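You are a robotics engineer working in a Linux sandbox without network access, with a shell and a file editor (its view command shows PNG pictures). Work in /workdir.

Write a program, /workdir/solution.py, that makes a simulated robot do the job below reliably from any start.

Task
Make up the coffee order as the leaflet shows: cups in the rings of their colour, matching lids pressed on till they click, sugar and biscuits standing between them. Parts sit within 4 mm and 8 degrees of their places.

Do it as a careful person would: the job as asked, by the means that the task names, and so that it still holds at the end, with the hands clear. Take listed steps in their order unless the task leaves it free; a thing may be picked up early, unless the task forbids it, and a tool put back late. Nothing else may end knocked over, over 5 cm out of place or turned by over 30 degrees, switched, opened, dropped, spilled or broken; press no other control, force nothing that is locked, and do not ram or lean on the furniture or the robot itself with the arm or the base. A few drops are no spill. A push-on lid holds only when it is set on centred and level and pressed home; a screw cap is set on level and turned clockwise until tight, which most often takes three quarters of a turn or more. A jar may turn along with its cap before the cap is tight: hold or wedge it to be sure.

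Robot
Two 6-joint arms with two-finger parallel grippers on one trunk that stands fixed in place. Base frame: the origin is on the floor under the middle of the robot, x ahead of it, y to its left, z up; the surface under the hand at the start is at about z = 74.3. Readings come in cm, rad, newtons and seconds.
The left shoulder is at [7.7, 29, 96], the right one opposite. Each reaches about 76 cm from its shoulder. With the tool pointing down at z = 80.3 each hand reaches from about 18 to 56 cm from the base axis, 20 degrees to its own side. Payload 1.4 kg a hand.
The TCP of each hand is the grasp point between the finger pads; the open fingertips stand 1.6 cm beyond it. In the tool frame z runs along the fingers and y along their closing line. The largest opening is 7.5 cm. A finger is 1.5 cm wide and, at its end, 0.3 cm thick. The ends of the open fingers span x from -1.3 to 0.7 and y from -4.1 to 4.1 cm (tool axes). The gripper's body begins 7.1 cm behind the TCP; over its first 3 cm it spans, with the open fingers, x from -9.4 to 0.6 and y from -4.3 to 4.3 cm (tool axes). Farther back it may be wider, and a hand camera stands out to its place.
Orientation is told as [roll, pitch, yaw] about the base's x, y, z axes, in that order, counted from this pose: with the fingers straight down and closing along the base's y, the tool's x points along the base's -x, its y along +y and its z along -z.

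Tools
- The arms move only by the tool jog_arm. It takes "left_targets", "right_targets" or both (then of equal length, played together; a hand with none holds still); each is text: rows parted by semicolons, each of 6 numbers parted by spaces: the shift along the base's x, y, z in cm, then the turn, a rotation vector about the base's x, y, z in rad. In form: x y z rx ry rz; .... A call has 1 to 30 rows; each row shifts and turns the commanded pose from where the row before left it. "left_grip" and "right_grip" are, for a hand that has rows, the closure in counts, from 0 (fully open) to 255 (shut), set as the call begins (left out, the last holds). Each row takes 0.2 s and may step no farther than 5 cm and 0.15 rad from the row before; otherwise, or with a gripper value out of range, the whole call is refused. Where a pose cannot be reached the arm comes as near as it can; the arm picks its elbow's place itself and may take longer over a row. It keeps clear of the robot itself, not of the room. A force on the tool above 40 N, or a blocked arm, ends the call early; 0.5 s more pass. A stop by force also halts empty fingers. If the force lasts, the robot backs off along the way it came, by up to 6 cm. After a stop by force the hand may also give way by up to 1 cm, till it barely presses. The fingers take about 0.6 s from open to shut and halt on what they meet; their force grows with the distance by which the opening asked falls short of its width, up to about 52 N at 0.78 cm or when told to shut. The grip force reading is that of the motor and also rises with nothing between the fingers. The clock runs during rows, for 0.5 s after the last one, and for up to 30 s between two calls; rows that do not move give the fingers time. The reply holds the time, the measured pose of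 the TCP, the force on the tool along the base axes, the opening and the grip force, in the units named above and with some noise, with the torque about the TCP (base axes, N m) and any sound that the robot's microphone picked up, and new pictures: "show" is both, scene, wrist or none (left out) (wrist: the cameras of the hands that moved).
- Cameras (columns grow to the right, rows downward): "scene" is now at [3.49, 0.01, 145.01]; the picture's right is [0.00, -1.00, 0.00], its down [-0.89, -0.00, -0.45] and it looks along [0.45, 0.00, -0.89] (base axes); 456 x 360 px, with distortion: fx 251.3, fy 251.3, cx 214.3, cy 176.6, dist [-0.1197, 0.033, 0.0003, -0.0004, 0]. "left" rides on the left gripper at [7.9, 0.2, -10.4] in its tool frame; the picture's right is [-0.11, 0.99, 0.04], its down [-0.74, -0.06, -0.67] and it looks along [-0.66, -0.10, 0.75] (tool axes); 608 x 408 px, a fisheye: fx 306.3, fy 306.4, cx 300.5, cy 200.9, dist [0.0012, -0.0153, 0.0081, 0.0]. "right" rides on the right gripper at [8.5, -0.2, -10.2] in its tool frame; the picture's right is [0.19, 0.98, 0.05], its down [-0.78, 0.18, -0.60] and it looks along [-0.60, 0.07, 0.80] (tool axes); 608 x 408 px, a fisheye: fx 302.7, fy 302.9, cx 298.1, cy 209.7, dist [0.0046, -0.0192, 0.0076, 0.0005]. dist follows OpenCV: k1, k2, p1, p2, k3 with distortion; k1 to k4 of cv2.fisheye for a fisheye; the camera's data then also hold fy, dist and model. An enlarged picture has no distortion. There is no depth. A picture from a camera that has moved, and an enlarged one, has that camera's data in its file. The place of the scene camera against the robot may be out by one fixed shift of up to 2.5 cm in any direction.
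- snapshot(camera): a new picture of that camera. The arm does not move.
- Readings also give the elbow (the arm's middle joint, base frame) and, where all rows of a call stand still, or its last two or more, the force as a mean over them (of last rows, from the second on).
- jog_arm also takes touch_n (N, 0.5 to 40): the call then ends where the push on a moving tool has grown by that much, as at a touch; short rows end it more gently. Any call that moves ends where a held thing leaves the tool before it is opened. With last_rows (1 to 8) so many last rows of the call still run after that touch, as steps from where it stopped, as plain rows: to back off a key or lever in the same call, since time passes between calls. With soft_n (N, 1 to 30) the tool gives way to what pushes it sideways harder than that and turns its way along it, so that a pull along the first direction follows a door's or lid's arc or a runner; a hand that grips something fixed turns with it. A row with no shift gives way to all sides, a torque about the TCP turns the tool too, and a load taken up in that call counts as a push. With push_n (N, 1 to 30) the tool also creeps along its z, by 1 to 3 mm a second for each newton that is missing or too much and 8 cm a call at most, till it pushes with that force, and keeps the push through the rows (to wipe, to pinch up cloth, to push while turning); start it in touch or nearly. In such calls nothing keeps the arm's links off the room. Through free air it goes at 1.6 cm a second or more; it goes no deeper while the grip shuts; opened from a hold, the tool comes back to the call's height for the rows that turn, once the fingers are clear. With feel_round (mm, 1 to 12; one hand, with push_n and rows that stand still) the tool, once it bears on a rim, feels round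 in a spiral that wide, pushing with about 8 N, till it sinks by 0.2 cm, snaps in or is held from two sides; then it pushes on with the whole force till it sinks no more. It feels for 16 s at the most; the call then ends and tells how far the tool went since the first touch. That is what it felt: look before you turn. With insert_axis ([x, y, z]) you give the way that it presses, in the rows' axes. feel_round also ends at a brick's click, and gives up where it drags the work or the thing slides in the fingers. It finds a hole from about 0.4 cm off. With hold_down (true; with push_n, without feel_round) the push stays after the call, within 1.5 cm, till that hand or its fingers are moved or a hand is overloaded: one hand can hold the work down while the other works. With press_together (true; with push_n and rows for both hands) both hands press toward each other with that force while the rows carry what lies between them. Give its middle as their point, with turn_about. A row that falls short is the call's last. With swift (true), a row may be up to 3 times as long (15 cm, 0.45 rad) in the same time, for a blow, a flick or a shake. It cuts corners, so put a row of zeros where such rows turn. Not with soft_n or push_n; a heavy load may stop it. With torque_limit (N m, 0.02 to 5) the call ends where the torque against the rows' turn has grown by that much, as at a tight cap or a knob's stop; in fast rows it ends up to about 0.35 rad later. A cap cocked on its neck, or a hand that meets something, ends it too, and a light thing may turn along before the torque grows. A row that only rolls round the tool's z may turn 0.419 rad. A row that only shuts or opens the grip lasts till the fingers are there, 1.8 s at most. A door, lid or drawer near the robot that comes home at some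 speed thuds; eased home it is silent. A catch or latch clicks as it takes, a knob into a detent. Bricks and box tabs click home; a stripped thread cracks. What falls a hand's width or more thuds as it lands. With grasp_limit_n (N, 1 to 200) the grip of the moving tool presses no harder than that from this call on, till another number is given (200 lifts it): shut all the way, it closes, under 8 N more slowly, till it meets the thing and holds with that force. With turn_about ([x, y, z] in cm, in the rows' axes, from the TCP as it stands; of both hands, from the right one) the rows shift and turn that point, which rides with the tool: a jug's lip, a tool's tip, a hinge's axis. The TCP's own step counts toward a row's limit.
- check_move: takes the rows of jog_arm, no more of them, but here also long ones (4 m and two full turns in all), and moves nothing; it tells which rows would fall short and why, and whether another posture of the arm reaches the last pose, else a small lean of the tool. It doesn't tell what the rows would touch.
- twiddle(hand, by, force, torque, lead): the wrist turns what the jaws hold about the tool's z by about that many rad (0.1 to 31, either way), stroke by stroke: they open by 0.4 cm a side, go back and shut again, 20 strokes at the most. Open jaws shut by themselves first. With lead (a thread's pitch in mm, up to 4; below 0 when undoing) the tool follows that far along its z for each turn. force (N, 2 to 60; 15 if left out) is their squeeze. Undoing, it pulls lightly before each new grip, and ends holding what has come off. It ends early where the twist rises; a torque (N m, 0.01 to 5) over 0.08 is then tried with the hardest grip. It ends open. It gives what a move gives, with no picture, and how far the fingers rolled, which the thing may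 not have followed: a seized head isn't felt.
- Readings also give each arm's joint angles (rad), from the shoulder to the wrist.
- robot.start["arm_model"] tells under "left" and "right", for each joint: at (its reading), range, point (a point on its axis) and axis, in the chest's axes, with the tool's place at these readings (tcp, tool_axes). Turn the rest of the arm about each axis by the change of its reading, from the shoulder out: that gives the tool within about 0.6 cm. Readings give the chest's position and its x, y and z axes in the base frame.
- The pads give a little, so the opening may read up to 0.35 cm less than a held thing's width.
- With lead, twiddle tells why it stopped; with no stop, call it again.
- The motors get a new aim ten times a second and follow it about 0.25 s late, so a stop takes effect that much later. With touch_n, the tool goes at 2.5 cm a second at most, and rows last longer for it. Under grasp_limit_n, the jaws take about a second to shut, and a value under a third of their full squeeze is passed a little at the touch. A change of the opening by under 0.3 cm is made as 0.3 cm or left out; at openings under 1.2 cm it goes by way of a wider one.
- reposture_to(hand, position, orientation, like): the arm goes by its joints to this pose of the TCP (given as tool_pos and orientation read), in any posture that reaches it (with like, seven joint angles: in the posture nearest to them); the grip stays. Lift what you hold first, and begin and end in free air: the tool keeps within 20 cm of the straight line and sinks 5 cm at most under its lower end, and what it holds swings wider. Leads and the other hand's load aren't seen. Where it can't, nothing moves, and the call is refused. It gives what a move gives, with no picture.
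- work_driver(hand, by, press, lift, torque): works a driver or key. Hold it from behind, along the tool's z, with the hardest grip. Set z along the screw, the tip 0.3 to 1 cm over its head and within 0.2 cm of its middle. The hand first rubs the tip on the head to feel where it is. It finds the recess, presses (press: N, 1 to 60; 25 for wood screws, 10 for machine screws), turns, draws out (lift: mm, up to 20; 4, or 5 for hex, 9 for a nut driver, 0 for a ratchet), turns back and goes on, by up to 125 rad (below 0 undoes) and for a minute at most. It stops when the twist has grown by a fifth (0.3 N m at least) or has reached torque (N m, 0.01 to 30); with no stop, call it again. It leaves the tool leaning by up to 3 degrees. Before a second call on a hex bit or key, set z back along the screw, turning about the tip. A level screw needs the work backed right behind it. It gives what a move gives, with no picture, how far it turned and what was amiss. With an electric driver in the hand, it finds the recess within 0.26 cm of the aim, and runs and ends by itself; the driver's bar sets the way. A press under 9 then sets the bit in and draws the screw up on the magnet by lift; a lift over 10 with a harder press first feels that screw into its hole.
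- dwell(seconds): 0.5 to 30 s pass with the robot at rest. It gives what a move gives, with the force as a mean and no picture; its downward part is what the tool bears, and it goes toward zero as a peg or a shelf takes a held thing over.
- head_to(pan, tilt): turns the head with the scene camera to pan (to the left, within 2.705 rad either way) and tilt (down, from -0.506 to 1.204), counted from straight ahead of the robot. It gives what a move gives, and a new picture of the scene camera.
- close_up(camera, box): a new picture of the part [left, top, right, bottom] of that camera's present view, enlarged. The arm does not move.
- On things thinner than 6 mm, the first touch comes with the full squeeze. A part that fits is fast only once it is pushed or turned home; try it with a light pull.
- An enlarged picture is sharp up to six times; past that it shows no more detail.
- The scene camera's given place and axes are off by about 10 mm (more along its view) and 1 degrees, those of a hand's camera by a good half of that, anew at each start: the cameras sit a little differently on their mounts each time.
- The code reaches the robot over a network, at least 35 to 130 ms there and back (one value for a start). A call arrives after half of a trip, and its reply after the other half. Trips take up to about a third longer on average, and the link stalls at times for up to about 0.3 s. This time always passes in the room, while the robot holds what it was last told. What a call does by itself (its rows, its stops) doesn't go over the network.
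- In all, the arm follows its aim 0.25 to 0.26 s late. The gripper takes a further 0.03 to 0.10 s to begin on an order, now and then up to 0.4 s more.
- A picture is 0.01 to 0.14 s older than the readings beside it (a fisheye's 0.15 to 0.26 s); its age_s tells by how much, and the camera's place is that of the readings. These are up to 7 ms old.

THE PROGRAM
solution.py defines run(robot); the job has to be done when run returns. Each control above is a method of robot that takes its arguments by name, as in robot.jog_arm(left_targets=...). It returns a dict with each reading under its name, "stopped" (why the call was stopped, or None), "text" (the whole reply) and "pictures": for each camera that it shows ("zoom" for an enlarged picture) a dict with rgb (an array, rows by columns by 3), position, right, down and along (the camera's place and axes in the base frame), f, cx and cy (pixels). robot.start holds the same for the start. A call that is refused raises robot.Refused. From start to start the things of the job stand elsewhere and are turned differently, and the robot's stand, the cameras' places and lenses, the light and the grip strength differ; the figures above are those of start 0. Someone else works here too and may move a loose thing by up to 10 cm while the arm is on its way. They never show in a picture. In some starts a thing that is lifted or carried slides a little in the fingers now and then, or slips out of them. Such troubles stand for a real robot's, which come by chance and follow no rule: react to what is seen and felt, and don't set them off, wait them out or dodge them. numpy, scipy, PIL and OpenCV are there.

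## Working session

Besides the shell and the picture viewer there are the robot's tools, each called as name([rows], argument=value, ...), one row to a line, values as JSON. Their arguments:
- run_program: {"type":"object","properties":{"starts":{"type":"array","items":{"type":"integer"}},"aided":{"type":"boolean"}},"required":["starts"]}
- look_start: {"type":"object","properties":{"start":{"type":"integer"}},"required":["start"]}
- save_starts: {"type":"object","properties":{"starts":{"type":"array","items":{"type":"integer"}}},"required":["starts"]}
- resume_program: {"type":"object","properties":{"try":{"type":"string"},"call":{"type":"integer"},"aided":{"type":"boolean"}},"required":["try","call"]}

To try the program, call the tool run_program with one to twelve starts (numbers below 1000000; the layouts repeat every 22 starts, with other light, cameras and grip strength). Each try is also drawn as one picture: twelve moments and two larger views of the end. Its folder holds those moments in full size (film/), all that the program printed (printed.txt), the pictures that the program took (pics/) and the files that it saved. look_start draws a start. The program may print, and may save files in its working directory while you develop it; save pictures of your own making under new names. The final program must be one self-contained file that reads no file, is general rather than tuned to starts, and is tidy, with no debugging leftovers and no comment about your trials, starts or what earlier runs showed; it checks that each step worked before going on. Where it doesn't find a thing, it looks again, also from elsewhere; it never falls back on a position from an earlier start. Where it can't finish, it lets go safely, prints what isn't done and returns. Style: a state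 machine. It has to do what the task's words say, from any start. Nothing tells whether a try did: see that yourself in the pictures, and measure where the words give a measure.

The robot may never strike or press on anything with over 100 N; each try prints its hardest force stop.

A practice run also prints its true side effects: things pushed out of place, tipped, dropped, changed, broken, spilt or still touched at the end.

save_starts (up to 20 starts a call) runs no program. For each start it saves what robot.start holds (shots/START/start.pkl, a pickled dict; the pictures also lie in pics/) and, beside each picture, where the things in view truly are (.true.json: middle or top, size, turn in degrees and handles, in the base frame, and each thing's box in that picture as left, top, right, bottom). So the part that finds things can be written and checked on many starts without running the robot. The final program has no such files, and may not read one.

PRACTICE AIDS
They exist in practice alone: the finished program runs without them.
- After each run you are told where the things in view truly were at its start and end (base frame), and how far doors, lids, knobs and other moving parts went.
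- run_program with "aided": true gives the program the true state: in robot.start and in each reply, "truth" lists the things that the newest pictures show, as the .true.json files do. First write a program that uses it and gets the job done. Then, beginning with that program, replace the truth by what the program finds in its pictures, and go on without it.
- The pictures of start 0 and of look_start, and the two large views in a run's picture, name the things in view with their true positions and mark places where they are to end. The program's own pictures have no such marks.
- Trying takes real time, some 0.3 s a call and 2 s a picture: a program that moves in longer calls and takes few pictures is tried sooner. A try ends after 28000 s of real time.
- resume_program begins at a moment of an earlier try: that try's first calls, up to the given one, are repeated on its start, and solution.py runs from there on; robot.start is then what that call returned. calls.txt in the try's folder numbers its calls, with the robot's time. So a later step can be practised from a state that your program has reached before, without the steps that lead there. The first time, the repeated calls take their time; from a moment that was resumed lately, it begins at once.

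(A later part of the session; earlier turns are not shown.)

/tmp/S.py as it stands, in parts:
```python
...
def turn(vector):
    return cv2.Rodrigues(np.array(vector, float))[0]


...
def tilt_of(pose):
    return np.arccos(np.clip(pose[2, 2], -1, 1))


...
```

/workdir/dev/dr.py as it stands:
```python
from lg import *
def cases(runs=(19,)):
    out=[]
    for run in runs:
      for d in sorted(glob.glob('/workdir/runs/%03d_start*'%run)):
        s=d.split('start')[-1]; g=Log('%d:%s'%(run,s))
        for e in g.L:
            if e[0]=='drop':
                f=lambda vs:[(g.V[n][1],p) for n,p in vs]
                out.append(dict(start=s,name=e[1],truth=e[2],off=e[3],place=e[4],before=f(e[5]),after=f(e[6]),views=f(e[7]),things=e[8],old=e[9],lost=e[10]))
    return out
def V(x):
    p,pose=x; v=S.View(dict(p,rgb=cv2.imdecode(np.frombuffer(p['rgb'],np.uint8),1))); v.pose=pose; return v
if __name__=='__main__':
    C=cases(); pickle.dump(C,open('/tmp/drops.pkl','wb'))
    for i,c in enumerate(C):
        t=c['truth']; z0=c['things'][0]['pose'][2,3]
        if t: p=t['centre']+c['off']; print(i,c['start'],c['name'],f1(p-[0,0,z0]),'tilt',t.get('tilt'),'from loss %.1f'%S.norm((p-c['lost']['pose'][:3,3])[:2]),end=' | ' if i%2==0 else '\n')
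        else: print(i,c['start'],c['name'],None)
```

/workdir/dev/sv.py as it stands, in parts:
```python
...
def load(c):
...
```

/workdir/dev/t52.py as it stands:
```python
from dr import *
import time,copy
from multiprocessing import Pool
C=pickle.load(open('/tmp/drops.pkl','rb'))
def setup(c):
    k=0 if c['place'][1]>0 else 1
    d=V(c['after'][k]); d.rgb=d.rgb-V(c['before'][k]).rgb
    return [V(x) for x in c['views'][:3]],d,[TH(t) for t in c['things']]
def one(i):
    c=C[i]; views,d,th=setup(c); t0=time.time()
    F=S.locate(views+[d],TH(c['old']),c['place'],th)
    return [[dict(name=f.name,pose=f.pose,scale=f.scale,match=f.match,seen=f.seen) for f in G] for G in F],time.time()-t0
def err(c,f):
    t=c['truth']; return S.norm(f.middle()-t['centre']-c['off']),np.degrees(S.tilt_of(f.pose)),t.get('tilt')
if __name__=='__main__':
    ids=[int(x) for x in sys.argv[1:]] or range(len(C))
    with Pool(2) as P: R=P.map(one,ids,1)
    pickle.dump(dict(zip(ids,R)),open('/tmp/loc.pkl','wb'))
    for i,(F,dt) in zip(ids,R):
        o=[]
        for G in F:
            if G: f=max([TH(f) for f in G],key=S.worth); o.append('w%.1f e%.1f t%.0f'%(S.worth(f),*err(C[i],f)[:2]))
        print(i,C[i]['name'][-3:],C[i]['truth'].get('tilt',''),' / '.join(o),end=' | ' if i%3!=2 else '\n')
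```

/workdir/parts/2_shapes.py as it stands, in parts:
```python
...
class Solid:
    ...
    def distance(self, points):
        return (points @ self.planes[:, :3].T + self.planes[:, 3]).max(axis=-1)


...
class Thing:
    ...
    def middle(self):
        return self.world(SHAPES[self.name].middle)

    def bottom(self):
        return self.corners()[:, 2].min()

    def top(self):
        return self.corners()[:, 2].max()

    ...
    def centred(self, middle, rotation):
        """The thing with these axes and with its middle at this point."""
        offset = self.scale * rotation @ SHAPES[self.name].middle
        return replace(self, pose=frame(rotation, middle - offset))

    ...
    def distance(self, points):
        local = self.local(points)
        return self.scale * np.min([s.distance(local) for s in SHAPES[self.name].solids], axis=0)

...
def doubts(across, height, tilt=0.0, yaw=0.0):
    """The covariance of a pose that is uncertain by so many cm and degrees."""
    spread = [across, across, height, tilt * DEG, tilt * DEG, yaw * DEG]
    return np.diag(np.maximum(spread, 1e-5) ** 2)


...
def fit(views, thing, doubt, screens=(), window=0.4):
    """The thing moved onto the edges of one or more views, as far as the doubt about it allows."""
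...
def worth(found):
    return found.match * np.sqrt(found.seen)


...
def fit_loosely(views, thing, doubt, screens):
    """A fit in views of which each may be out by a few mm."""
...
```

```bash
cd /workdir/dev; export OMP_NUM_THREADS=1; python3 - <<'E'
from t52 import *
R=pickle.load(open('/tmp/loc.pkl','rb')); ims=[]
for i in (30,31,29,56):
    c=C[i]; views,d,th=setup(c); t=c['truth']; print(i,[round(x.top()-th[0].bottom(),2) for x in th if x.distance(c['place'])<4])
    for f in sorted(map(TH,R[i][0][0]),key=S.worth)[-3:]: print('  ','%.1f'%S.worth(f),f1(f.middle()-t['centre']-c['off'],2),round(np.degrees(S.tilt_of(f.pose))))
    p=S.replace(TH(c['old']),name='fallen '+c['name']).centred(t['centre']+c['off'],S.turn([0,0,np.radians(t['yaw'])]))
    f=S.fit_loosely(views+[d],p,S.doubts(.5,.01,0,10),th); print('   true start %.1f'%S.worth(f),f1(f.middle()-p.middle(),2),[round(S.fit(v,f,S.doubts(.2,.2),th).match,2) for v in views+[d]])
E
```

```text
30 [np.float64(2.82)]
   8.8 [-0.38 -0.04 -0.06] 180
   9.3 [0.14 -0.05 -0.05] 0
   9.6 [0.05 -0.57 -0.05] 0
   true start 9.4 [0.12 -0.04 0.00] [np.float64(0.65), np.float64(0.6), np.float64(0.58), np.float64(0.65)]
31 [np.float64(2.82)]
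   8.4 [-0.05 0.09 0.04] 0
   8.6 [-0.04 0.09 0.03] 0
   8.6 [-0.55 0.08 0.04] 180
   true start 8.5 [-0.03 0.10 -0.00] [np.float64(0.61), np.float64(0.59), np.float64(0.6), np.float64(0.6)]
29 [np.float64(2.82), np.float64(6.14)]
   4.9 [1.31 0.09 2.82] 82
   5.1 [0.90 0.11 -0.12] 180
   16.0 [0.09 -0.00 -0.11] 0
   true start 16.2 [0.08 -0.00 -0.03] [np.float64(0.91), np.float64(0.89), np.float64(0.84), np.float64(0.81)]
56 [np.float64(2.97)]
   12.3 [0.03 0.10 -0.01] 0
   12.4 [0.03 0.10 -0.01] 0
   12.4 [0.03 0.10 -0.01] 0
   true start 12.4 [0.03 0.10 -0.01] [np.float64(0.68), np.float64(0.71), np.float64(0.94), np.float64(0.48)]
```

```bash
cd /workdir && cat mk.sh && wc -l parts/* && cat parts/1_base.py parts/2_shapes.py
```

```text
#!/bin/sh
# mk.sh [final|extra.py]
cd /workdir
if [ "$1" = final ]; then cat parts/*.py > solution.py; else cat parts/*.py dev/tail.py $1 > solution.py; fi
python3 -c "import ast;ast.parse(open('solution.py').read())" && wc -l solution.py
python3 dev/lint.py
  149 parts/1_base.py
  556 parts/2_shapes.py
  305 parts/3_arm.py
  205 parts/4_plan.py
   90 parts/5_scene.py
  453 parts/6_job.py
 1758 total
"""Make up the coffee order: cups, lids, sugar sticks and biscuits go into the carrier.

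Every thing is found by fitting its outline to the edges in a picture. The arms and the
cameras are first calibrated against the pattern on the carrier; from then on all poses
are 4 x 4 matrices in that calibrated frame. Lengths are in cm and angles in rad.
"""
import copy
import itertools
from collections import Counter
from dataclasses import dataclass, replace
from enum import Enum, auto

import cv2
import numpy as np
from numpy.linalg import inv, norm
from scipy.optimize import least_squares
from scipy.spatial import ConvexHull
from scipy.spatial.transform import Rotation

DEG = np.pi / 180
UP = np.array([0.0, 0.0, 1.0])
FINGERS_DOWN = np.diag([-1.0, 1.0, -1.0])


# ---------------------------------------------------------------- poses

def frame(rotation=np.eye(3), position=(0, 0, 0)):
    pose = np.eye(4)
    pose[:3, :3], pose[:3, 3] = rotation, position
    return pose


def turn(vector):
    return cv2.Rodrigues(np.array(vector, float))[0]


def upright(position, yaw=0.0):
    return frame(turn(yaw * UP), position)


def nudged(pose, step):
    """The pose shifted by step[:3] and turned about its own origin by step[3:]."""
    return frame(turn(step[3:]) @ pose[:3, :3], pose[:3, 3] + step[:3])


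def shifted(pose, shift):
    return frame(pose[:3, :3], pose[:3, 3] + shift)


def gap(goal, pose):
    """The step that takes pose to goal."""
    rotation = Rotation.from_matrix(goal[:3, :3] @ pose[:3, :3].T)
    return np.r_[goal[:3, 3] - pose[:3, 3], rotation.as_rotvec()]


def put(pose, points):
    return np.asarray(points, float) @ pose[:3, :3].T + pose[:3, 3]


def unit(vectors):
    return vectors / np.maximum(norm(vectors, axis=-1, keepdims=True), 1e-12)


def bearing(vector):
    return np.arctan2(vector[1], vector[0])


def yaw_of(pose):
    return bearing(pose[:, 0])


def tilt_of(pose):
    return np.arccos(np.clip(pose[2, 2], -1, 1))


def wrapped(angle, period=2 * np.pi):
    return (angle + period / 2) % period - period / 2


def tool_axes(heading, lean, roll=0.0):
    """The fingers point down, leaning toward the heading, and close across it."""
    return turn([0, 0, heading]) @ turn([0, -lean, 0]) @ turn([roll, 0, 0]) @ FINGERS_DOWN


def lattice(xs, ys, zs):
    return np.array(list(itertools.product(xs, ys, zs)), float)


# ---------------------------------------------------------------- pictures

class View:
    """A picture with its lens and the pose of its camera."""

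    def __init__(self, picture):
        self.rgb = cv2.GaussianBlur(np.asarray(picture["rgb"], np.float32), (0, 0), 0.7)
        self.size = np.array(self.rgb.shape[1::-1])
        axes = np.array([picture["right"], picture["down"], picture["along"]]).T
        self.told = self.pose = frame(Rotation.from_matrix(axes).as_matrix(), picture["position"])
        self.focal = np.array([picture["f"], picture.get("fy", picture["f"])])
        self.centre = np.array([picture["cx"], picture["cy"]])
        self.fisheye = picture.get("model") == "fisheye"
        self.dist = picture.get("dist", np.zeros(4))
        self.gradients = {}

    def shifted(self, shift):
        view = copy.copy(self)
        view.pose = shifted(self.pose, shift)
        return view

    def project(self, points):
        local = (np.asarray(points, float) - self.pose[:3, 3]) @ self.pose[:3, :3]
        k = self.dist
        if self.fisheye:
            radius = norm(local[..., :2], axis=-1, keepdims=True) + 1e-9
            angle = np.arctan2(radius, local[..., 2:])
            flat = local[..., :2] / radius * angle * np.polyval([*k[3::-1], 1], angle ** 2)
        else:
            flat = local[..., :2] / np.maximum(local[..., 2:], 0.1)
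            if k[0]:
                flat = flat * np.polyval([k[1], k[0], 1], (flat ** 2).sum(axis=-1, keepdims=True))
        return flat * self.focal + self.centre

    def shows(self, pixels, border=3):
        return np.all((pixels > border) & (pixels < self.size - 1 - border), axis=-1)

    def pixels_per_cm(self, point):
        return self.focal[0] / norm(point - self.pose[:3, 3], axis=-1)

    def sample(self, pixels, image=None):
        """Values of the picture, or of an image like it, at a 2-D array of pixels."""
        image = self.rgb if image is None else image
        return cv2.remap(image, pixels.astype(np.float32), None, cv2.INTER_LINEAR,
                         borderMode=cv2.BORDER_REPLICATE)

    def gradient(self, blur):
        """Colour steps across columns and across rows, spread over so many pixels."""
        blur = max(1, round(blur))
        if blur not in self.gradients:
            soft = cv2.GaussianBlur(self.rgb, (0, 0), blur)
            self.gradients[blur] = [np.gradient(soft, axis=axis) * 2.5 * blur for axis in (1, 0)]
        return self.gradients[blur]

    def box_round(self, points):
        pixels = self.project(points)
        low = np.clip(pixels.min(axis=0), 0, self.size - 40)
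        high = np.clip(pixels.max(axis=0), low + 40, self.size)
        return [float(value) for value in (*low, *high)]


# ---------------------------------------------------------------- shapes

# A tint weighs red, green and blue so that the inside of an outline scores above its outside.
ANY = (0.0, 0.0, 0.0)
DARK = (-0.5, -0.3, -0.2)
LIGHT = (0.1, 0.3, 0.6)
YELLOW = (0.0, 0.7, -0.7)
RED = (0.7, -0.7, 0.0)
BROWN = (0.7, 0.0, -0.7)

# Sizes of the set at scale 1; the scale itself is measured.
CARRIER_HALF, CARRIER_TOP, CARRIER_FLOOR = (12.2, 9.0), 3.0, 0.4
RING_AT, RING_RADIUS, WELL_RADIUS = (7.8, 4.6), 3.5, 2.7
SLOT_AT, SLOT_HALF = 6.2, (1.625, 0.925)
HOLE_AT, HOLE_RADIUS = 2.1, 0.7
CADDY_HALF, CADDY_TOP, CADDY_FLOOR, POCKET_AT = (5.8, 2.2), 2.6, 0.6, 3.0
CUP_RADIUS, CUP_HEIGHT = 3.12, 6.14
LID_RADIUS, LID_SHOULDER, DOME_RADIUS, LID_HEIGHT = 3.33, 0.58, 2.66, 1.59
STICK_RADIUS, STICK_LENGTH = 0.615, 7.4
BISCUIT_HALF, BISCUIT_LENGTH, BISCUIT_BANDS = (1.5, 0.8), 7.2, ((0.11, 0.42), (6.69, 7.09))

SLIM = ("stick", "biscuit")
RESTING_TILTS = {"cup": (0, 82, 180), "lid": (0, 180), "stick": (0, 90), "biscuit": (0, 90)}
OPENING = 7.5
FINGERTIP = 1.6


def circle(radius, z, count=48, centre=(0, 0)):
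    angles = np.arange(count) * 2 * np.pi / count
    return np.c_[centre[0] + radius * np.cos(angles), centre[1] + radius * np.sin(angles),
                 np.full(count, z)]


def rectangle(half, z, centre=(0, 0)):
    corners = np.array([(1, 1), (-1, 1), (-1, -1), (1, -1)]) * half + centre
    return np.c_[corners, np.full(4, z)]


def revolved(profile, count=48):
    return np.vstack([circle(radius, z, count) for radius, z in profile])


def edge_samples(start, end, spacing, face_a, face_b, inside, tint):
    """Rows of: point, direction, normals of the two faces that meet, inner point, tint."""
    count = max(1, round(norm(end - start) / spacing))
    return [(start + (end - start) * (i + 0.5) / count, unit(end - start), face_a, face_b,
             inside, tint) for i in range(count)]


class Solid:
    """A convex part of a thing. With no tint it only hides what lies behind it."""

    def __init__(self, corners, tint=None, spacing=0.4):
        self.corners = corners = np.asarray(corners, float)
        hull = ConvexHull(corners)
        self.planes = np.unique(hull.equations.round(5), axis=0)
        faces, rows = hull.equations[:, :3], []
        for a, neighbours in enumerate(hull.neighbors if tint else []):
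            for across, b in enumerate(neighbours):
                if a < b and faces[a] @ faces[b] < 0.99999:
                    start, end = corners[np.delete(hull.simplices[a], across)]
                    rows += edge_samples(start, end, spacing, faces[a], faces[b],
                                         corners.mean(axis=0), tint)
        self.edges = np.reshape(rows, (-1, 6, 3))

    def crossed(self, eye, points, margin, reach=1.0):
        """Whether the line from the eye to each point meets the solid grown by the margin."""
        room = margin - self.planes[:, :3] @ eye - self.planes[:, 3]
        rate = (points - eye) @ self.planes[:, :3].T + 1e-12
        enter = np.where(rate < 0, room / rate, 0).max(axis=1)
        leave = np.where(rate > 0, room / rate, reach).min(axis=1)
        return enter < np.minimum(leave, reach)

    def distance(self, points):
        return (points @ self.planes[:, :3].T + self.planes[:, 3]).max(axis=-1)


class Shape:
    """Solids, and marks: closed lines that run anticlockwise on a face, each with its tint."""

    def __init__(self, solids, marks=(), looseness=0.035):
        self.solids, self.marks, self.looseness = solids, list(marks), looseness
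        self.corners = np.vstack([solid.corners for solid in solids])
        self.middle = (self.corners.min(axis=0) + self.corners.max(axis=0)) / 2
        rows = []
        for line, tint in marks:
            face = unit(np.cross(line[1] - line[0], line[2] - line[1]))
            for start, end in zip(line, np.roll(line, 1, axis=0)):
                rows += edge_samples(start, end, 0.4, face, np.zeros(3), line.mean(axis=0), tint)
        self.edges = np.reshape(rows, (-1, 6, 3))

    def marked(self, marks):
        return Shape(self.solids, self.marks + marks, self.looseness)

    def outline(self, eye):
        """The edge samples that show from the eye: the silhouette and the marks."""
        def facing(edges):
            faces = np.einsum("nfk,nk->nf", edges[:, 2:4], eye - edges[:, 0]) > 0
            return edges[faces[:, 0] != faces[:, 1]]

        shown = []
        for solid in self.solids:
            edges = facing(solid.edges)
            for other in self.solids:
                if other is not solid:
                    edges = edges[~other.crossed(eye, edges[:, 0], 0.01, reach=2.0)]
            shown.append(edges)
        return np.vstack(shown + [facing(self.edges)])


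def carrier_shape():
    marks = []
    for side in (1, -1):
        for end, tint in ((1, LIGHT), (-1, DARK)):
            centre = (end * RING_AT[0], side * RING_AT[1])
            marks.append((circle(RING_RADIUS, CARRIER_TOP, 48, centre), tint))
        marks.append((rectangle(SLOT_HALF, CARRIER_TOP, (0, side * SLOT_AT)), DARK))
        marks.append((circle(HOLE_RADIUS, CARRIER_TOP, 24, (0, side * HOLE_AT)), DARK))
    block = np.vstack([rectangle(CARRIER_HALF, z) for z in (0, CARRIER_TOP)])
    return Shape([Solid(block, BROWN, 1.2)], marks)


def cup_shape():
    wall = revolved([(2.28, 0), (CUP_RADIUS - 0.1, CUP_HEIGHT - 0.22)])
    rim = revolved([(CUP_RADIUS - 0.08, CUP_HEIGHT - 0.22), (CUP_RADIUS, CUP_HEIGHT - 0.1),
                    (CUP_RADIUS, CUP_HEIGHT)])
    return Shape([Solid(wall, ANY), Solid(rim, ANY)])


def lid_shape(tint):
    skirt = revolved([(LID_RADIUS, 0), (LID_RADIUS - 0.05, LID_SHOULDER)])
    dome = revolved([(DOME_RADIUS + 0.15, LID_SHOULDER), (DOME_RADIUS - 0.12, LID_HEIGHT)])
    return Shape([Solid(skirt, tint), Solid(dome, tint)])


def stick_shape(round_up_to, looseness):
    """A sugar stick. Fingers flatten it for good, so a held one is round only at its foot."""
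    profile = [(0.4, 0), (STICK_RADIUS, 0.32), (STICK_RADIUS, round_up_to - 0.32),
               (0.4, round_up_to)]
    solids = [Solid(revolved(profile, 20), YELLOW, 0.2)]
    if round_up_to < STICK_LENGTH:
        solids.append(Solid(revolved([(0.65, round_up_to - 0.4), (0.65, STICK_LENGTH)], 20)))
    return Shape(solids, looseness=looseness)


def biscuit_shape():
    (x, y), bevel, foot = BISCUIT_HALF, 0.15, BISCUIT_BANDS[0][1]
    body = [rectangle(half, z) for half in ((x, y - bevel), (x - bevel, y))
            for z in (foot, BISCUIT_LENGTH - bevel)]
    body.append(rectangle((x - bevel, y - bevel), BISCUIT_LENGTH))
    seam = lattice((-x, x), (-y, y), (0, foot))
    bands = [np.array([(1.3, y, low), (-1.3, y, low), (-1.3, y, high), (1.3, y, high)])
             for low, high in BISCUIT_BANDS]
    return Shape([Solid(np.vstack(body), RED, 0.25), Solid(seam)],
                 [(band * (side, side, 1), LIGHT) for band in bands for side in (1, -1)])


# Cross-sections of a finger in tool axes: z, x from, x to, thickness.
FINGER = [(FINGERTIP, -0.57, 0.6, 0.285), (-1.0, -2.6, 0.72, 0.66), (-3.6, -5.4, 0.7, 1.7),
          (-5.6, -9.2, 0.6, 2.6)]


def finger_shape(side):
    def section(z, back, front, thickness):
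        return lattice((back, front), (0, side * thickness), (z,))
    return Shape([Solid(np.vstack([section(*a), section(*b)])) for a, b in zip(FINGER, FINGER[1:])])


def fingertips_shape():
    """The ends of the two open fingers."""
    solids = []
    for side in (1, -1):
        for i, solid in enumerate(finger_shape(side).solids):
            corners = solid.corners + (0, side * OPENING / 2, 0)
            solids.append(Solid(corners, None if i else DARK, 0.07))
    return Shape(solids)


SHAPES = {
    "carrier": carrier_shape(),
    "black cup": cup_shape(), "white cup": cup_shape(),
    "black lid": lid_shape(DARK), "white lid": lid_shape(ANY),
    "sugar stick": stick_shape(STICK_LENGTH, 0.2), "held stick": stick_shape(3.8, 0.05),
    "biscuit": biscuit_shape(),
    "caddy": Shape([Solid(np.vstack([rectangle(CADDY_HALF, z) for z in (0, CADDY_TOP)]), BROWN)]),
    "left finger": finger_shape(1), "right finger": finger_shape(-1),
    "palm": Shape([Solid(lattice((-9.4, 0.6), (-6.5, 6.5), (-8.5, -5.6)))]),
    "fingertips": fingertips_shape(),
}
# A part that has fallen is known by more marks, which tell its top from its foot.
TELLING_MARKS = {
    "cup": [(circle(CUP_RADIUS, CUP_HEIGHT), LIGHT), (circle(2.3, 0)[::-1], LIGHT)],
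    "lid": [(circle(2.03, LID_HEIGHT, 36), ANY), (circle(2.65, 0.5, 36)[::-1], ANY)],
    "stick": [],
    "biscuit": [(circle(0.92, BISCUIT_HALF[1], 24, (3.0, -0.42))[:, [1, 2, 0]] * (side, side, 1),
                 YELLOW) for side in (1, -1)],
}
SHAPES.update({f"fallen {name}": shape.marked(marks) for name, shape in SHAPES.items()
               for kind, marks in TELLING_MARKS.items() if kind in name})


@dataclass(eq=False)
class Thing:
    """A shape at a pose; the origin is the middle of its foot. A fit adds how well it matched."""
    name: str
    pose: np.ndarray
    scale: float = 1.0
    match: float = 0.0
    seen: int = 0
    doubt: np.ndarray = None

    @property
    def kind(self):
        return self.name.split()[-1]

    @property
    def position(self):
        return self.pose[:3, 3]

    def world(self, points):
        return put(self.pose, np.multiply(points, self.scale))

    def local(self, points):
        return (points - self.position) @ self.pose[:3, :3] / self.scale
< truncated lines 388-439 >
....hides(eye, thing.world(edges[:, 0]))]
    points = thing.world(edges[:, 0])
    pixels = view.project(points)
    along = unit(view.project(thing.world(edges[:, 0] + 0.01 * edges[:, 1])) - pixels)
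    inward = view.project(thing.world(0.99 * edges[:, 0] + 0.01 * edges[:, 4])) - pixels
    normals = along[:, ::-1] * (1, -1)
    normals *= np.where((normals * inward).sum(axis=1) > 0, -1, 1)[:, None]
    return points, pixels, normals, edges[:, 5]


def edge_strength(steps, tints):
    """How well outward colour steps (points x places x rgb) suit the tint of each point."""
    tinted = -np.einsum("npk,nk->np", steps, tints)
    return np.where(tints.any(axis=1)[:, None], tinted, 0.6 * norm(steps, axis=2))


def sweep(view, thing, shifts, blur, screens=()):
    """For each shift of the thing, the share of its outline that lies within blur of an edge."""
    points, _, normals, tints = outline(view, thing, screens)
    if len(points) < 10:
        return np.zeros(len(shifts))
    stride = 1 + len(points) // 80
    points, normals, tints = points[::stride], normals[::stride], tints[::stride]
    pixels = view.project(points[:, None] + shifts)
    across, down = view.gradient(blur * view.pixels_per_cm(thing.position))
    steps = (view.sample(pixels, across) * normals[:, None, :1]
             + view.sample(pixels, down) * normals[:, None, 1:])
    return (np.tanh(edge_strength(steps, tints) / 20) * view.shows(pixels)).mean(axis=0)


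def nearest_edges(view, pixels, normals, tints, window):
    """Offsets along the normals to the best edges within the window, and which are real."""
    offsets = np.arange(-np.ceil(window) - 1.5, np.ceil(window) + 1.6, 0.5)
    colours = view.sample(pixels[:, None] + normals[:, None] * offsets[:, None])
    strength = edge_strength(colours[:, 4:] - colours[:, :-4], tints)
    before, here, after = strength[:, :-2], strength[:, 1:-1], strength[:, 2:]
    peaks = np.where((here >= before) & (here > after) & (here > 3), here, 0)
    offsets = offsets[3:-3]
    best = (np.sqrt(peaks) * np.exp(-0.5 * (offsets / window) ** 2)).argmax(axis=1)
    at = np.arange(len(pixels)), best
    bend = np.minimum(before[at] - 2 * here[at] + after[at], -1e-6)
    return offsets[best] + np.clip(0.25 * (before[at] - after[at]) / bend, -0.5, 0.5), peaks[at] > 0


def pulls(view, thing, screens, window):
    """A row for each point of the outline: how a step of the thing moves it, how far off its edge
    lies, how far that was sought and whether it is real. The unit is what counts as a hit."""
    points, pixels, normals, tints = outline(view, thing, screens)
    if not len(points):
        return np.zeros((0, 9))
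    per_cm = view.pixels_per_cm(thing.position)
    close = np.hypot(0.9, SHAPES[thing.name].looseness * per_cm)
    reach = np.full(len(points), max(window * per_cm, 2 * close))
    offsets, real = nearest_edges(view, pixels, normals, tints, reach[0])
    slopes = (view.project(points[:, None] + 0.01 * np.eye(3)) - pixels[:, None]) / 0.01
    pull = np.einsum("nak,nk->na", slopes, normals)
    return np.c_[np.c_[pull, np.cross(points - thing.position, pull), offsets, reach] / close, real]


def fit(views, thing, doubt, screens=(), window=0.4):
    """The thing moved onto the edges of one or more views, as far as the doubt about it allows."""
    prior, firmness = thing.pose, inv(doubt)
    for share in (1, 0.7, 0.5, 0.35, 0.25, 0.2):
        rows = np.vstack([pulls(view, thing, screens, share * window) for view in np.ravel(views)])
        if len(rows) < 12:
            return replace(thing, match=0.0, seen=0)
        jacobian, (offsets, reach, real) = rows[:, :6], rows[:, 6:].T
        step, back = np.zeros(6), gap(prior, thing.pose)
        for spread in (reach, reach / 2, reach / 4, reach / 5):
            weights = real / (1 + ((offsets - jacobian @ step) / spread) ** 2)
            doubt = inv(jacobian.T @ (jacobian * weights[:, None]) + firmness)
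            step = doubt @ (jacobian.T @ (weights * offsets) + firmness @ back)
        hits = real * (abs(offsets - jacobian @ step) < 1)
        thing = replace(thing, pose=nudged(thing.pose, step), match=hits.mean(), seen=hits.sum(),
                        doubt=doubt)
    return thing


def worth(found):
    return found.match * np.sqrt(found.seen)


def peaks_of(scores, spots, apart):
    """The best score with its spot, and the best one that lies apart from that."""
    first = scores.argmax()
    second = np.where(norm(spots - spots[first], axis=1) < apart, -1, scores).argmax()
    return [(scores[i], spots[i]) for i in (first, second)]


def seek(views, thing, radius, doubt, screens=(), axes=np.eye(3), depths=(0,), angles=(0,)):
    """The best fit within the radius along two axes, at depths along and angles about the third."""
    spacing = max(0.12, radius / 16)
    span = np.arange(-radius, radius + spacing / 2, spacing)
    shifts = lattice(span, span, depths) @ axes.T
    starts = []
    for angle in angles:
        turned = replace(thing, pose=nudged(thing.pose, np.r_[0, 0, 0, angle * axes[:, 2]]))
        scores = sum(sweep(view, turned, shifts, 0.7 * spacing, screens)
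                     for view in np.ravel(views))
        starts += [(score, shifted(turned.pose, shift))
                   for score, shift in peaks_of(scores, shifts, 3 * spacing)]
    starts.sort(key=lambda start: -start[0])
    fits = [fit(views, replace(thing, pose=pose), doubt, screens) for _, pose in starts[:3]]
    return max(fits, key=worth)


def scan(view, thing, spots, turns, screens, count):
    """The best fits of the thing at the spots, in one of the turns, with their clearness."""
    spots = spots[view.shows(view.project(spots))]
    if not len(spots):
        return []
    tiles = (spots[:, :2] // 14) @ (1, 100)
    scores = np.zeros((len(turns), len(spots)))
    for (i, rotation), tile in itertools.product(enumerate(turns), np.unique(tiles)):
        near = spots[tiles == tile]
        sample = replace(thing, pose=frame(rotation, near.mean(axis=0)))
        scores[i, tiles == tile] = sweep(view, sample, near - sample.position, 0.35)
    found = []
    for _ in range(count):
        i, best = np.unravel_index(scores.argmax(), scores.shape)
        scores[:, norm(spots - spots[best], axis=1) < 3] = -1
        candidate = seek(view, replace(thing, pose=frame(turns[i], spots[best])), 0.8,
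                         doubts(1, 0.05, 0, 15 * (len(turns) > 1)), screens)
        if candidate.seen > 12:
            found.append((clearness(view, candidate, screens), candidate))
    return found


def fit_loosely(views, thing, doubt, screens):
    """A fit in views of which each may be out by a few mm."""
    thing = fit(views, thing, doubt, screens, window=0.6)
    for _ in range(2):
        each = [seek(view, thing, 0.36, doubts(0.2, 0.2), screens, view.pose[:3, :3]) for view in views]
        thing = fit([view.shifted(thing.position - seen.position) for view, seen in zip(views, each)],
                    thing, doubt, screens, window=0.25)
    return thing


def attitudes(kind, tilts):
    """The axes of a part of this kind at these tilts, turned every way in steps of 15 degrees."""
    for tilt in np.multiply(tilts, DEG):
        count = 24 if kind == "biscuit" else max(1, round(24 * np.sin(tilt)))
        twists = (0, np.pi / 2) if kind == "biscuit" else (0,)
        for yaw, twist in itertools.product(np.arange(count) * 2 * np.pi / count, twists):
            yield Rotation.from_euler("ZYZ", (yaw, tilt, twist)).as_matrix()


def likeliest(views, choices, count):
    """Of things that each come with the spots where their middle may be, the best placed ones."""
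    starts = []
    for thing, spots in choices:
        if len(spots):
            scores = sum(sweep(view, thing, spots - thing.middle(), 0.2) for view in views)
            starts += [(score, thing.centred(spot, thing.pose[:3, :3]))
                       for score, spot in peaks_of(scores, spots, 0.8)]
    return [thing for _, thing in sorted(starts, key=lambda start: -start[0])[:count]]


def resting_fits(views, part, place, things):
    """Fits of the part within 3 cm of the place, at rest on the table or on top of a thing."""
    span = np.arange(-3, 3.1, 0.3)
    levels = [things[0].bottom()] + [thing.top() for thing in things if thing.distance(place) < 4]
    samples = [part.centred(place, axes) for axes in attitudes(part.kind, RESTING_TILTS[part.kind])]
    samples = [sample.moved(frame(position=(level - sample.bottom()) * UP))
               for sample in samples for level in np.unique(np.round(levels, 1))]
    choices = [(sample, sample.middle() + lattice(span, span, (0,))) for sample in samples]
    return [fit_loosely(views, start, doubts(0.5, 0.01, 0, 10), things)
            for start in likeliest(views, choices, 8)]


def leaning_fits(views, part, place, things):
    """Fits of the part within 3 cm of the place, leaning on one of the things in any way."""
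    table, span = things[0].bottom(), np.arange(-3, 3.1, 0.5)
    spots = (*place[:2], table) + lattice(span, span, np.arange(1, 12, 0.5))
    room = np.min([thing.distance(spots) for thing in things], axis=0)
    spots = spots[(room > -0.5) & (room < 4)]
    tilts = range(0, {"lid": 181, "stick": 91}.get(part.kind, 136), 15)
    samples = [part.centred(place, axes) for axes in attitudes(part.kind, tilts)]
    choices = [(sample, spots[spots[:, 2] - place[2] > table - sample.bottom() - 0.5])
               for sample in samples]
    fits = [fit_loosely(views, start, doubts(0.5, 0.5, 10, 10), things)
            for start in likeliest(views, choices, 14)]
    fits += [fit_loosely(views, found.flipped(), doubts(0.5, 0.5, 10, 10), things)
             for found in sorted(fits, key=worth)[-3:]]
    return [found for found in fits if found.bottom() > table - 0.5
            and min(thing.distance(found.corners()).min() for thing in things) < 0.6]


def locate(views, part, place, things):
    part = replace(part, name=f"fallen {part.name}")
    return resting_fits(views, part, place, things), leaning_fits(views, part, place, things)


def clearness(view, thing, screens=()):
    """How sharply the outline stands out, from 0 to 1; each third of it has to show."""
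    points, pixels, normals, tints = outline(view, thing, screens)
    inside, outside = view.sample(np.array([pixels - 1.5 * normals, pixels + 1.5 * normals]))
    strength = np.tanh(edge_strength((outside - inside)[:, None], tints)[:, 0] / 15)
    thirds = [max(part.mean(), 0) for part in np.array_split(strength[points[:, 2].argsort()], 3)]
    share = len(points) / len(SHAPES[thing.name].outline(thing.local(view.pose[:3, 3])))
    return thing.match * np.sqrt(min(thirds) * np.mean(thirds) * share)


def looks_right(view, thing, screens=()):
    """Whether a cup or lid is as dark as its name says, and its top as plain as it should be."""
    points, pixels, normals, _ = outline(view, thing, screens)
    steps = normals * view.pixels_per_cm(thing.position)
    inside, outside = view.sample(np.array([pixels - 0.3 * steps, pixels + 1.2 * steps])).mean(2)
    shade = np.median(inside[points[:, 2] <= np.quantile(points[:, 2], 0.25)]) / np.median(outside)
    top, black = (CUP_HEIGHT - 0.5, 0.3) if thing.kind == "cup" else (LID_HEIGHT, 0.6)
    disc = thing.world(revolved([(0.6, top), (1.2, top), (1.8, top)], 12))
    for screen in screens:
        disc = disc[~screen.hides(view.pose[:3, 3], disc)]
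    if len(disc) < 6 or (shade < black) != ("black" in thing.name):
        return False
    return np.ptp(np.quantile(view.sample(view.project(disc)[None]).mean(2), (0.1, 0.9))) < 50


def print_of(view, stick, screens):
    """The side of the stick that faces the camera, unrolled, as steps of brightness along it."""
    eye, heights = view.pose[:3, 3], np.arange(1.1, 3.8, PRINT_SPACING)
    angles = bearing(stick.local(eye)) + np.arange(-60, 61, 4) * DEG
    z, angle, radius = lattice(heights, angles, (STICK_RADIUS,)).T
    points = stick.world(np.c_[radius * np.cos(angle), radius * np.sin(angle), z])
    red = view.sample(view.project(points)[None])[0, :, 0]
    red[np.any([screen.hides(eye, points) for screen in screens], axis=0)] = np.nan
    return np.nan_to_num(np.gradient(np.log(red + 20).reshape(len(heights), -1), axis=0))


def print_lag(before, after):
    """By how much the print has moved up the stick between two sets of unrolled pictures."""
    below, above = round(0.2 / PRINT_SPACING), round(0.8 / PRINT_SPACING)
    scores = sum(cv2.matchTemplate(new, old[below:-above, 3:-3], cv2.TM_CCORR).max(axis=1)
                 for old, new in zip(before, after))
    return (scores.argmax() - below) * PRINT_SPACING


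def shade_and_warmth(rgb):
    rgb = rgb.astype(np.float32) + 12
    warmth = (rgb[..., 0] - rgb[..., 2]) / (rgb[..., 0] + rgb[..., 2])
    return np.dstack([np.sqrt(rgb.mean(axis=2) / 255), 1.2 * warmth])


def carrier_pattern(yaw, scale, cell):
    """How the empty carrier looks from above, with rows along x and columns along y."""
    span = np.arange(-16, 16.01, cell) / scale
    u, v = np.meshgrid(span, span, indexing="ij")
    x, y = u * np.cos(yaw) + v * np.sin(yaw), abs(v * np.cos(yaw) - u * np.sin(yaw))
    from_ring = np.hypot(abs(x) - RING_AT[0], y - RING_AT[1])
    rgb = np.full(x.shape + (3,), 150)
    rgb[(abs(x) < CARRIER_HALF[0]) & (y < CARRIER_HALF[1])] = (200, 165, 105)
    rgb[(from_ring < RING_RADIUS) & (x > 0)] = 245
    rgb[(from_ring < RING_RADIUS) & (x < 0)] = 60
    rgb[from_ring < WELL_RADIUS] = (70, 50, 25)
    rgb[np.hypot(x, y - HOLE_AT) < HOLE_RADIUS] = (20, 12, 5)
    rgb[(abs(x) < SLOT_HALF[0]) & (abs(y - SLOT_AT) < SLOT_HALF[1])] = (20, 12, 5)
    return shade_and_warmth(rgb)


def find_carrier(view, guess, radius, yaws, screens=()):
    """The carrier within the radius of the guess, turned from it by about one of the yaws."""
    cell = 0.4
    top, eye = guess.world(CARRIER_TOP * UP), view.pose[:3, 3]
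    span = np.arange(-radius - 16, radius + 16.01, cell)
    pixels = view.project(top + lattice(span, span, (0,)).reshape(len(span), -1, 3))
    plan = shade_and_warmth(view.sample(pixels))
    plan[~view.shows(pixels)] = plan.mean(axis=(0, 1))
    starts = []
    for yaw, zoom in itertools.product(yaw_of(guess.pose) + yaws, (0.88, 0.94, 1, 1.06, 1.13)):
        pattern = carrier_pattern(yaw, zoom * guess.scale, cell)
        _, score, _, (column, row) = cv2.minMaxLoc(cv2.matchTemplate(plan, pattern, cv2.TM_CCOEFF_NORMED))
        middle = eye + (top + (row * cell - radius, column * cell - radius, 0) - eye) / zoom
        starts.append((score, upright(middle - guess.scale * CARRIER_TOP * UP, yaw)))
    starts.sort(key=lambda start: -start[0])
    fits = []
    for _, pose in starts[:4]:
        rough = fit(view, replace(guess, pose=pose), doubts(2, 2, 4, 4), screens, window=0.9)
        fits.append(fit(view, rough, doubts(2, 2, 4, 4), screens))
    return max(fits, key=lambda found: found.seen)
```

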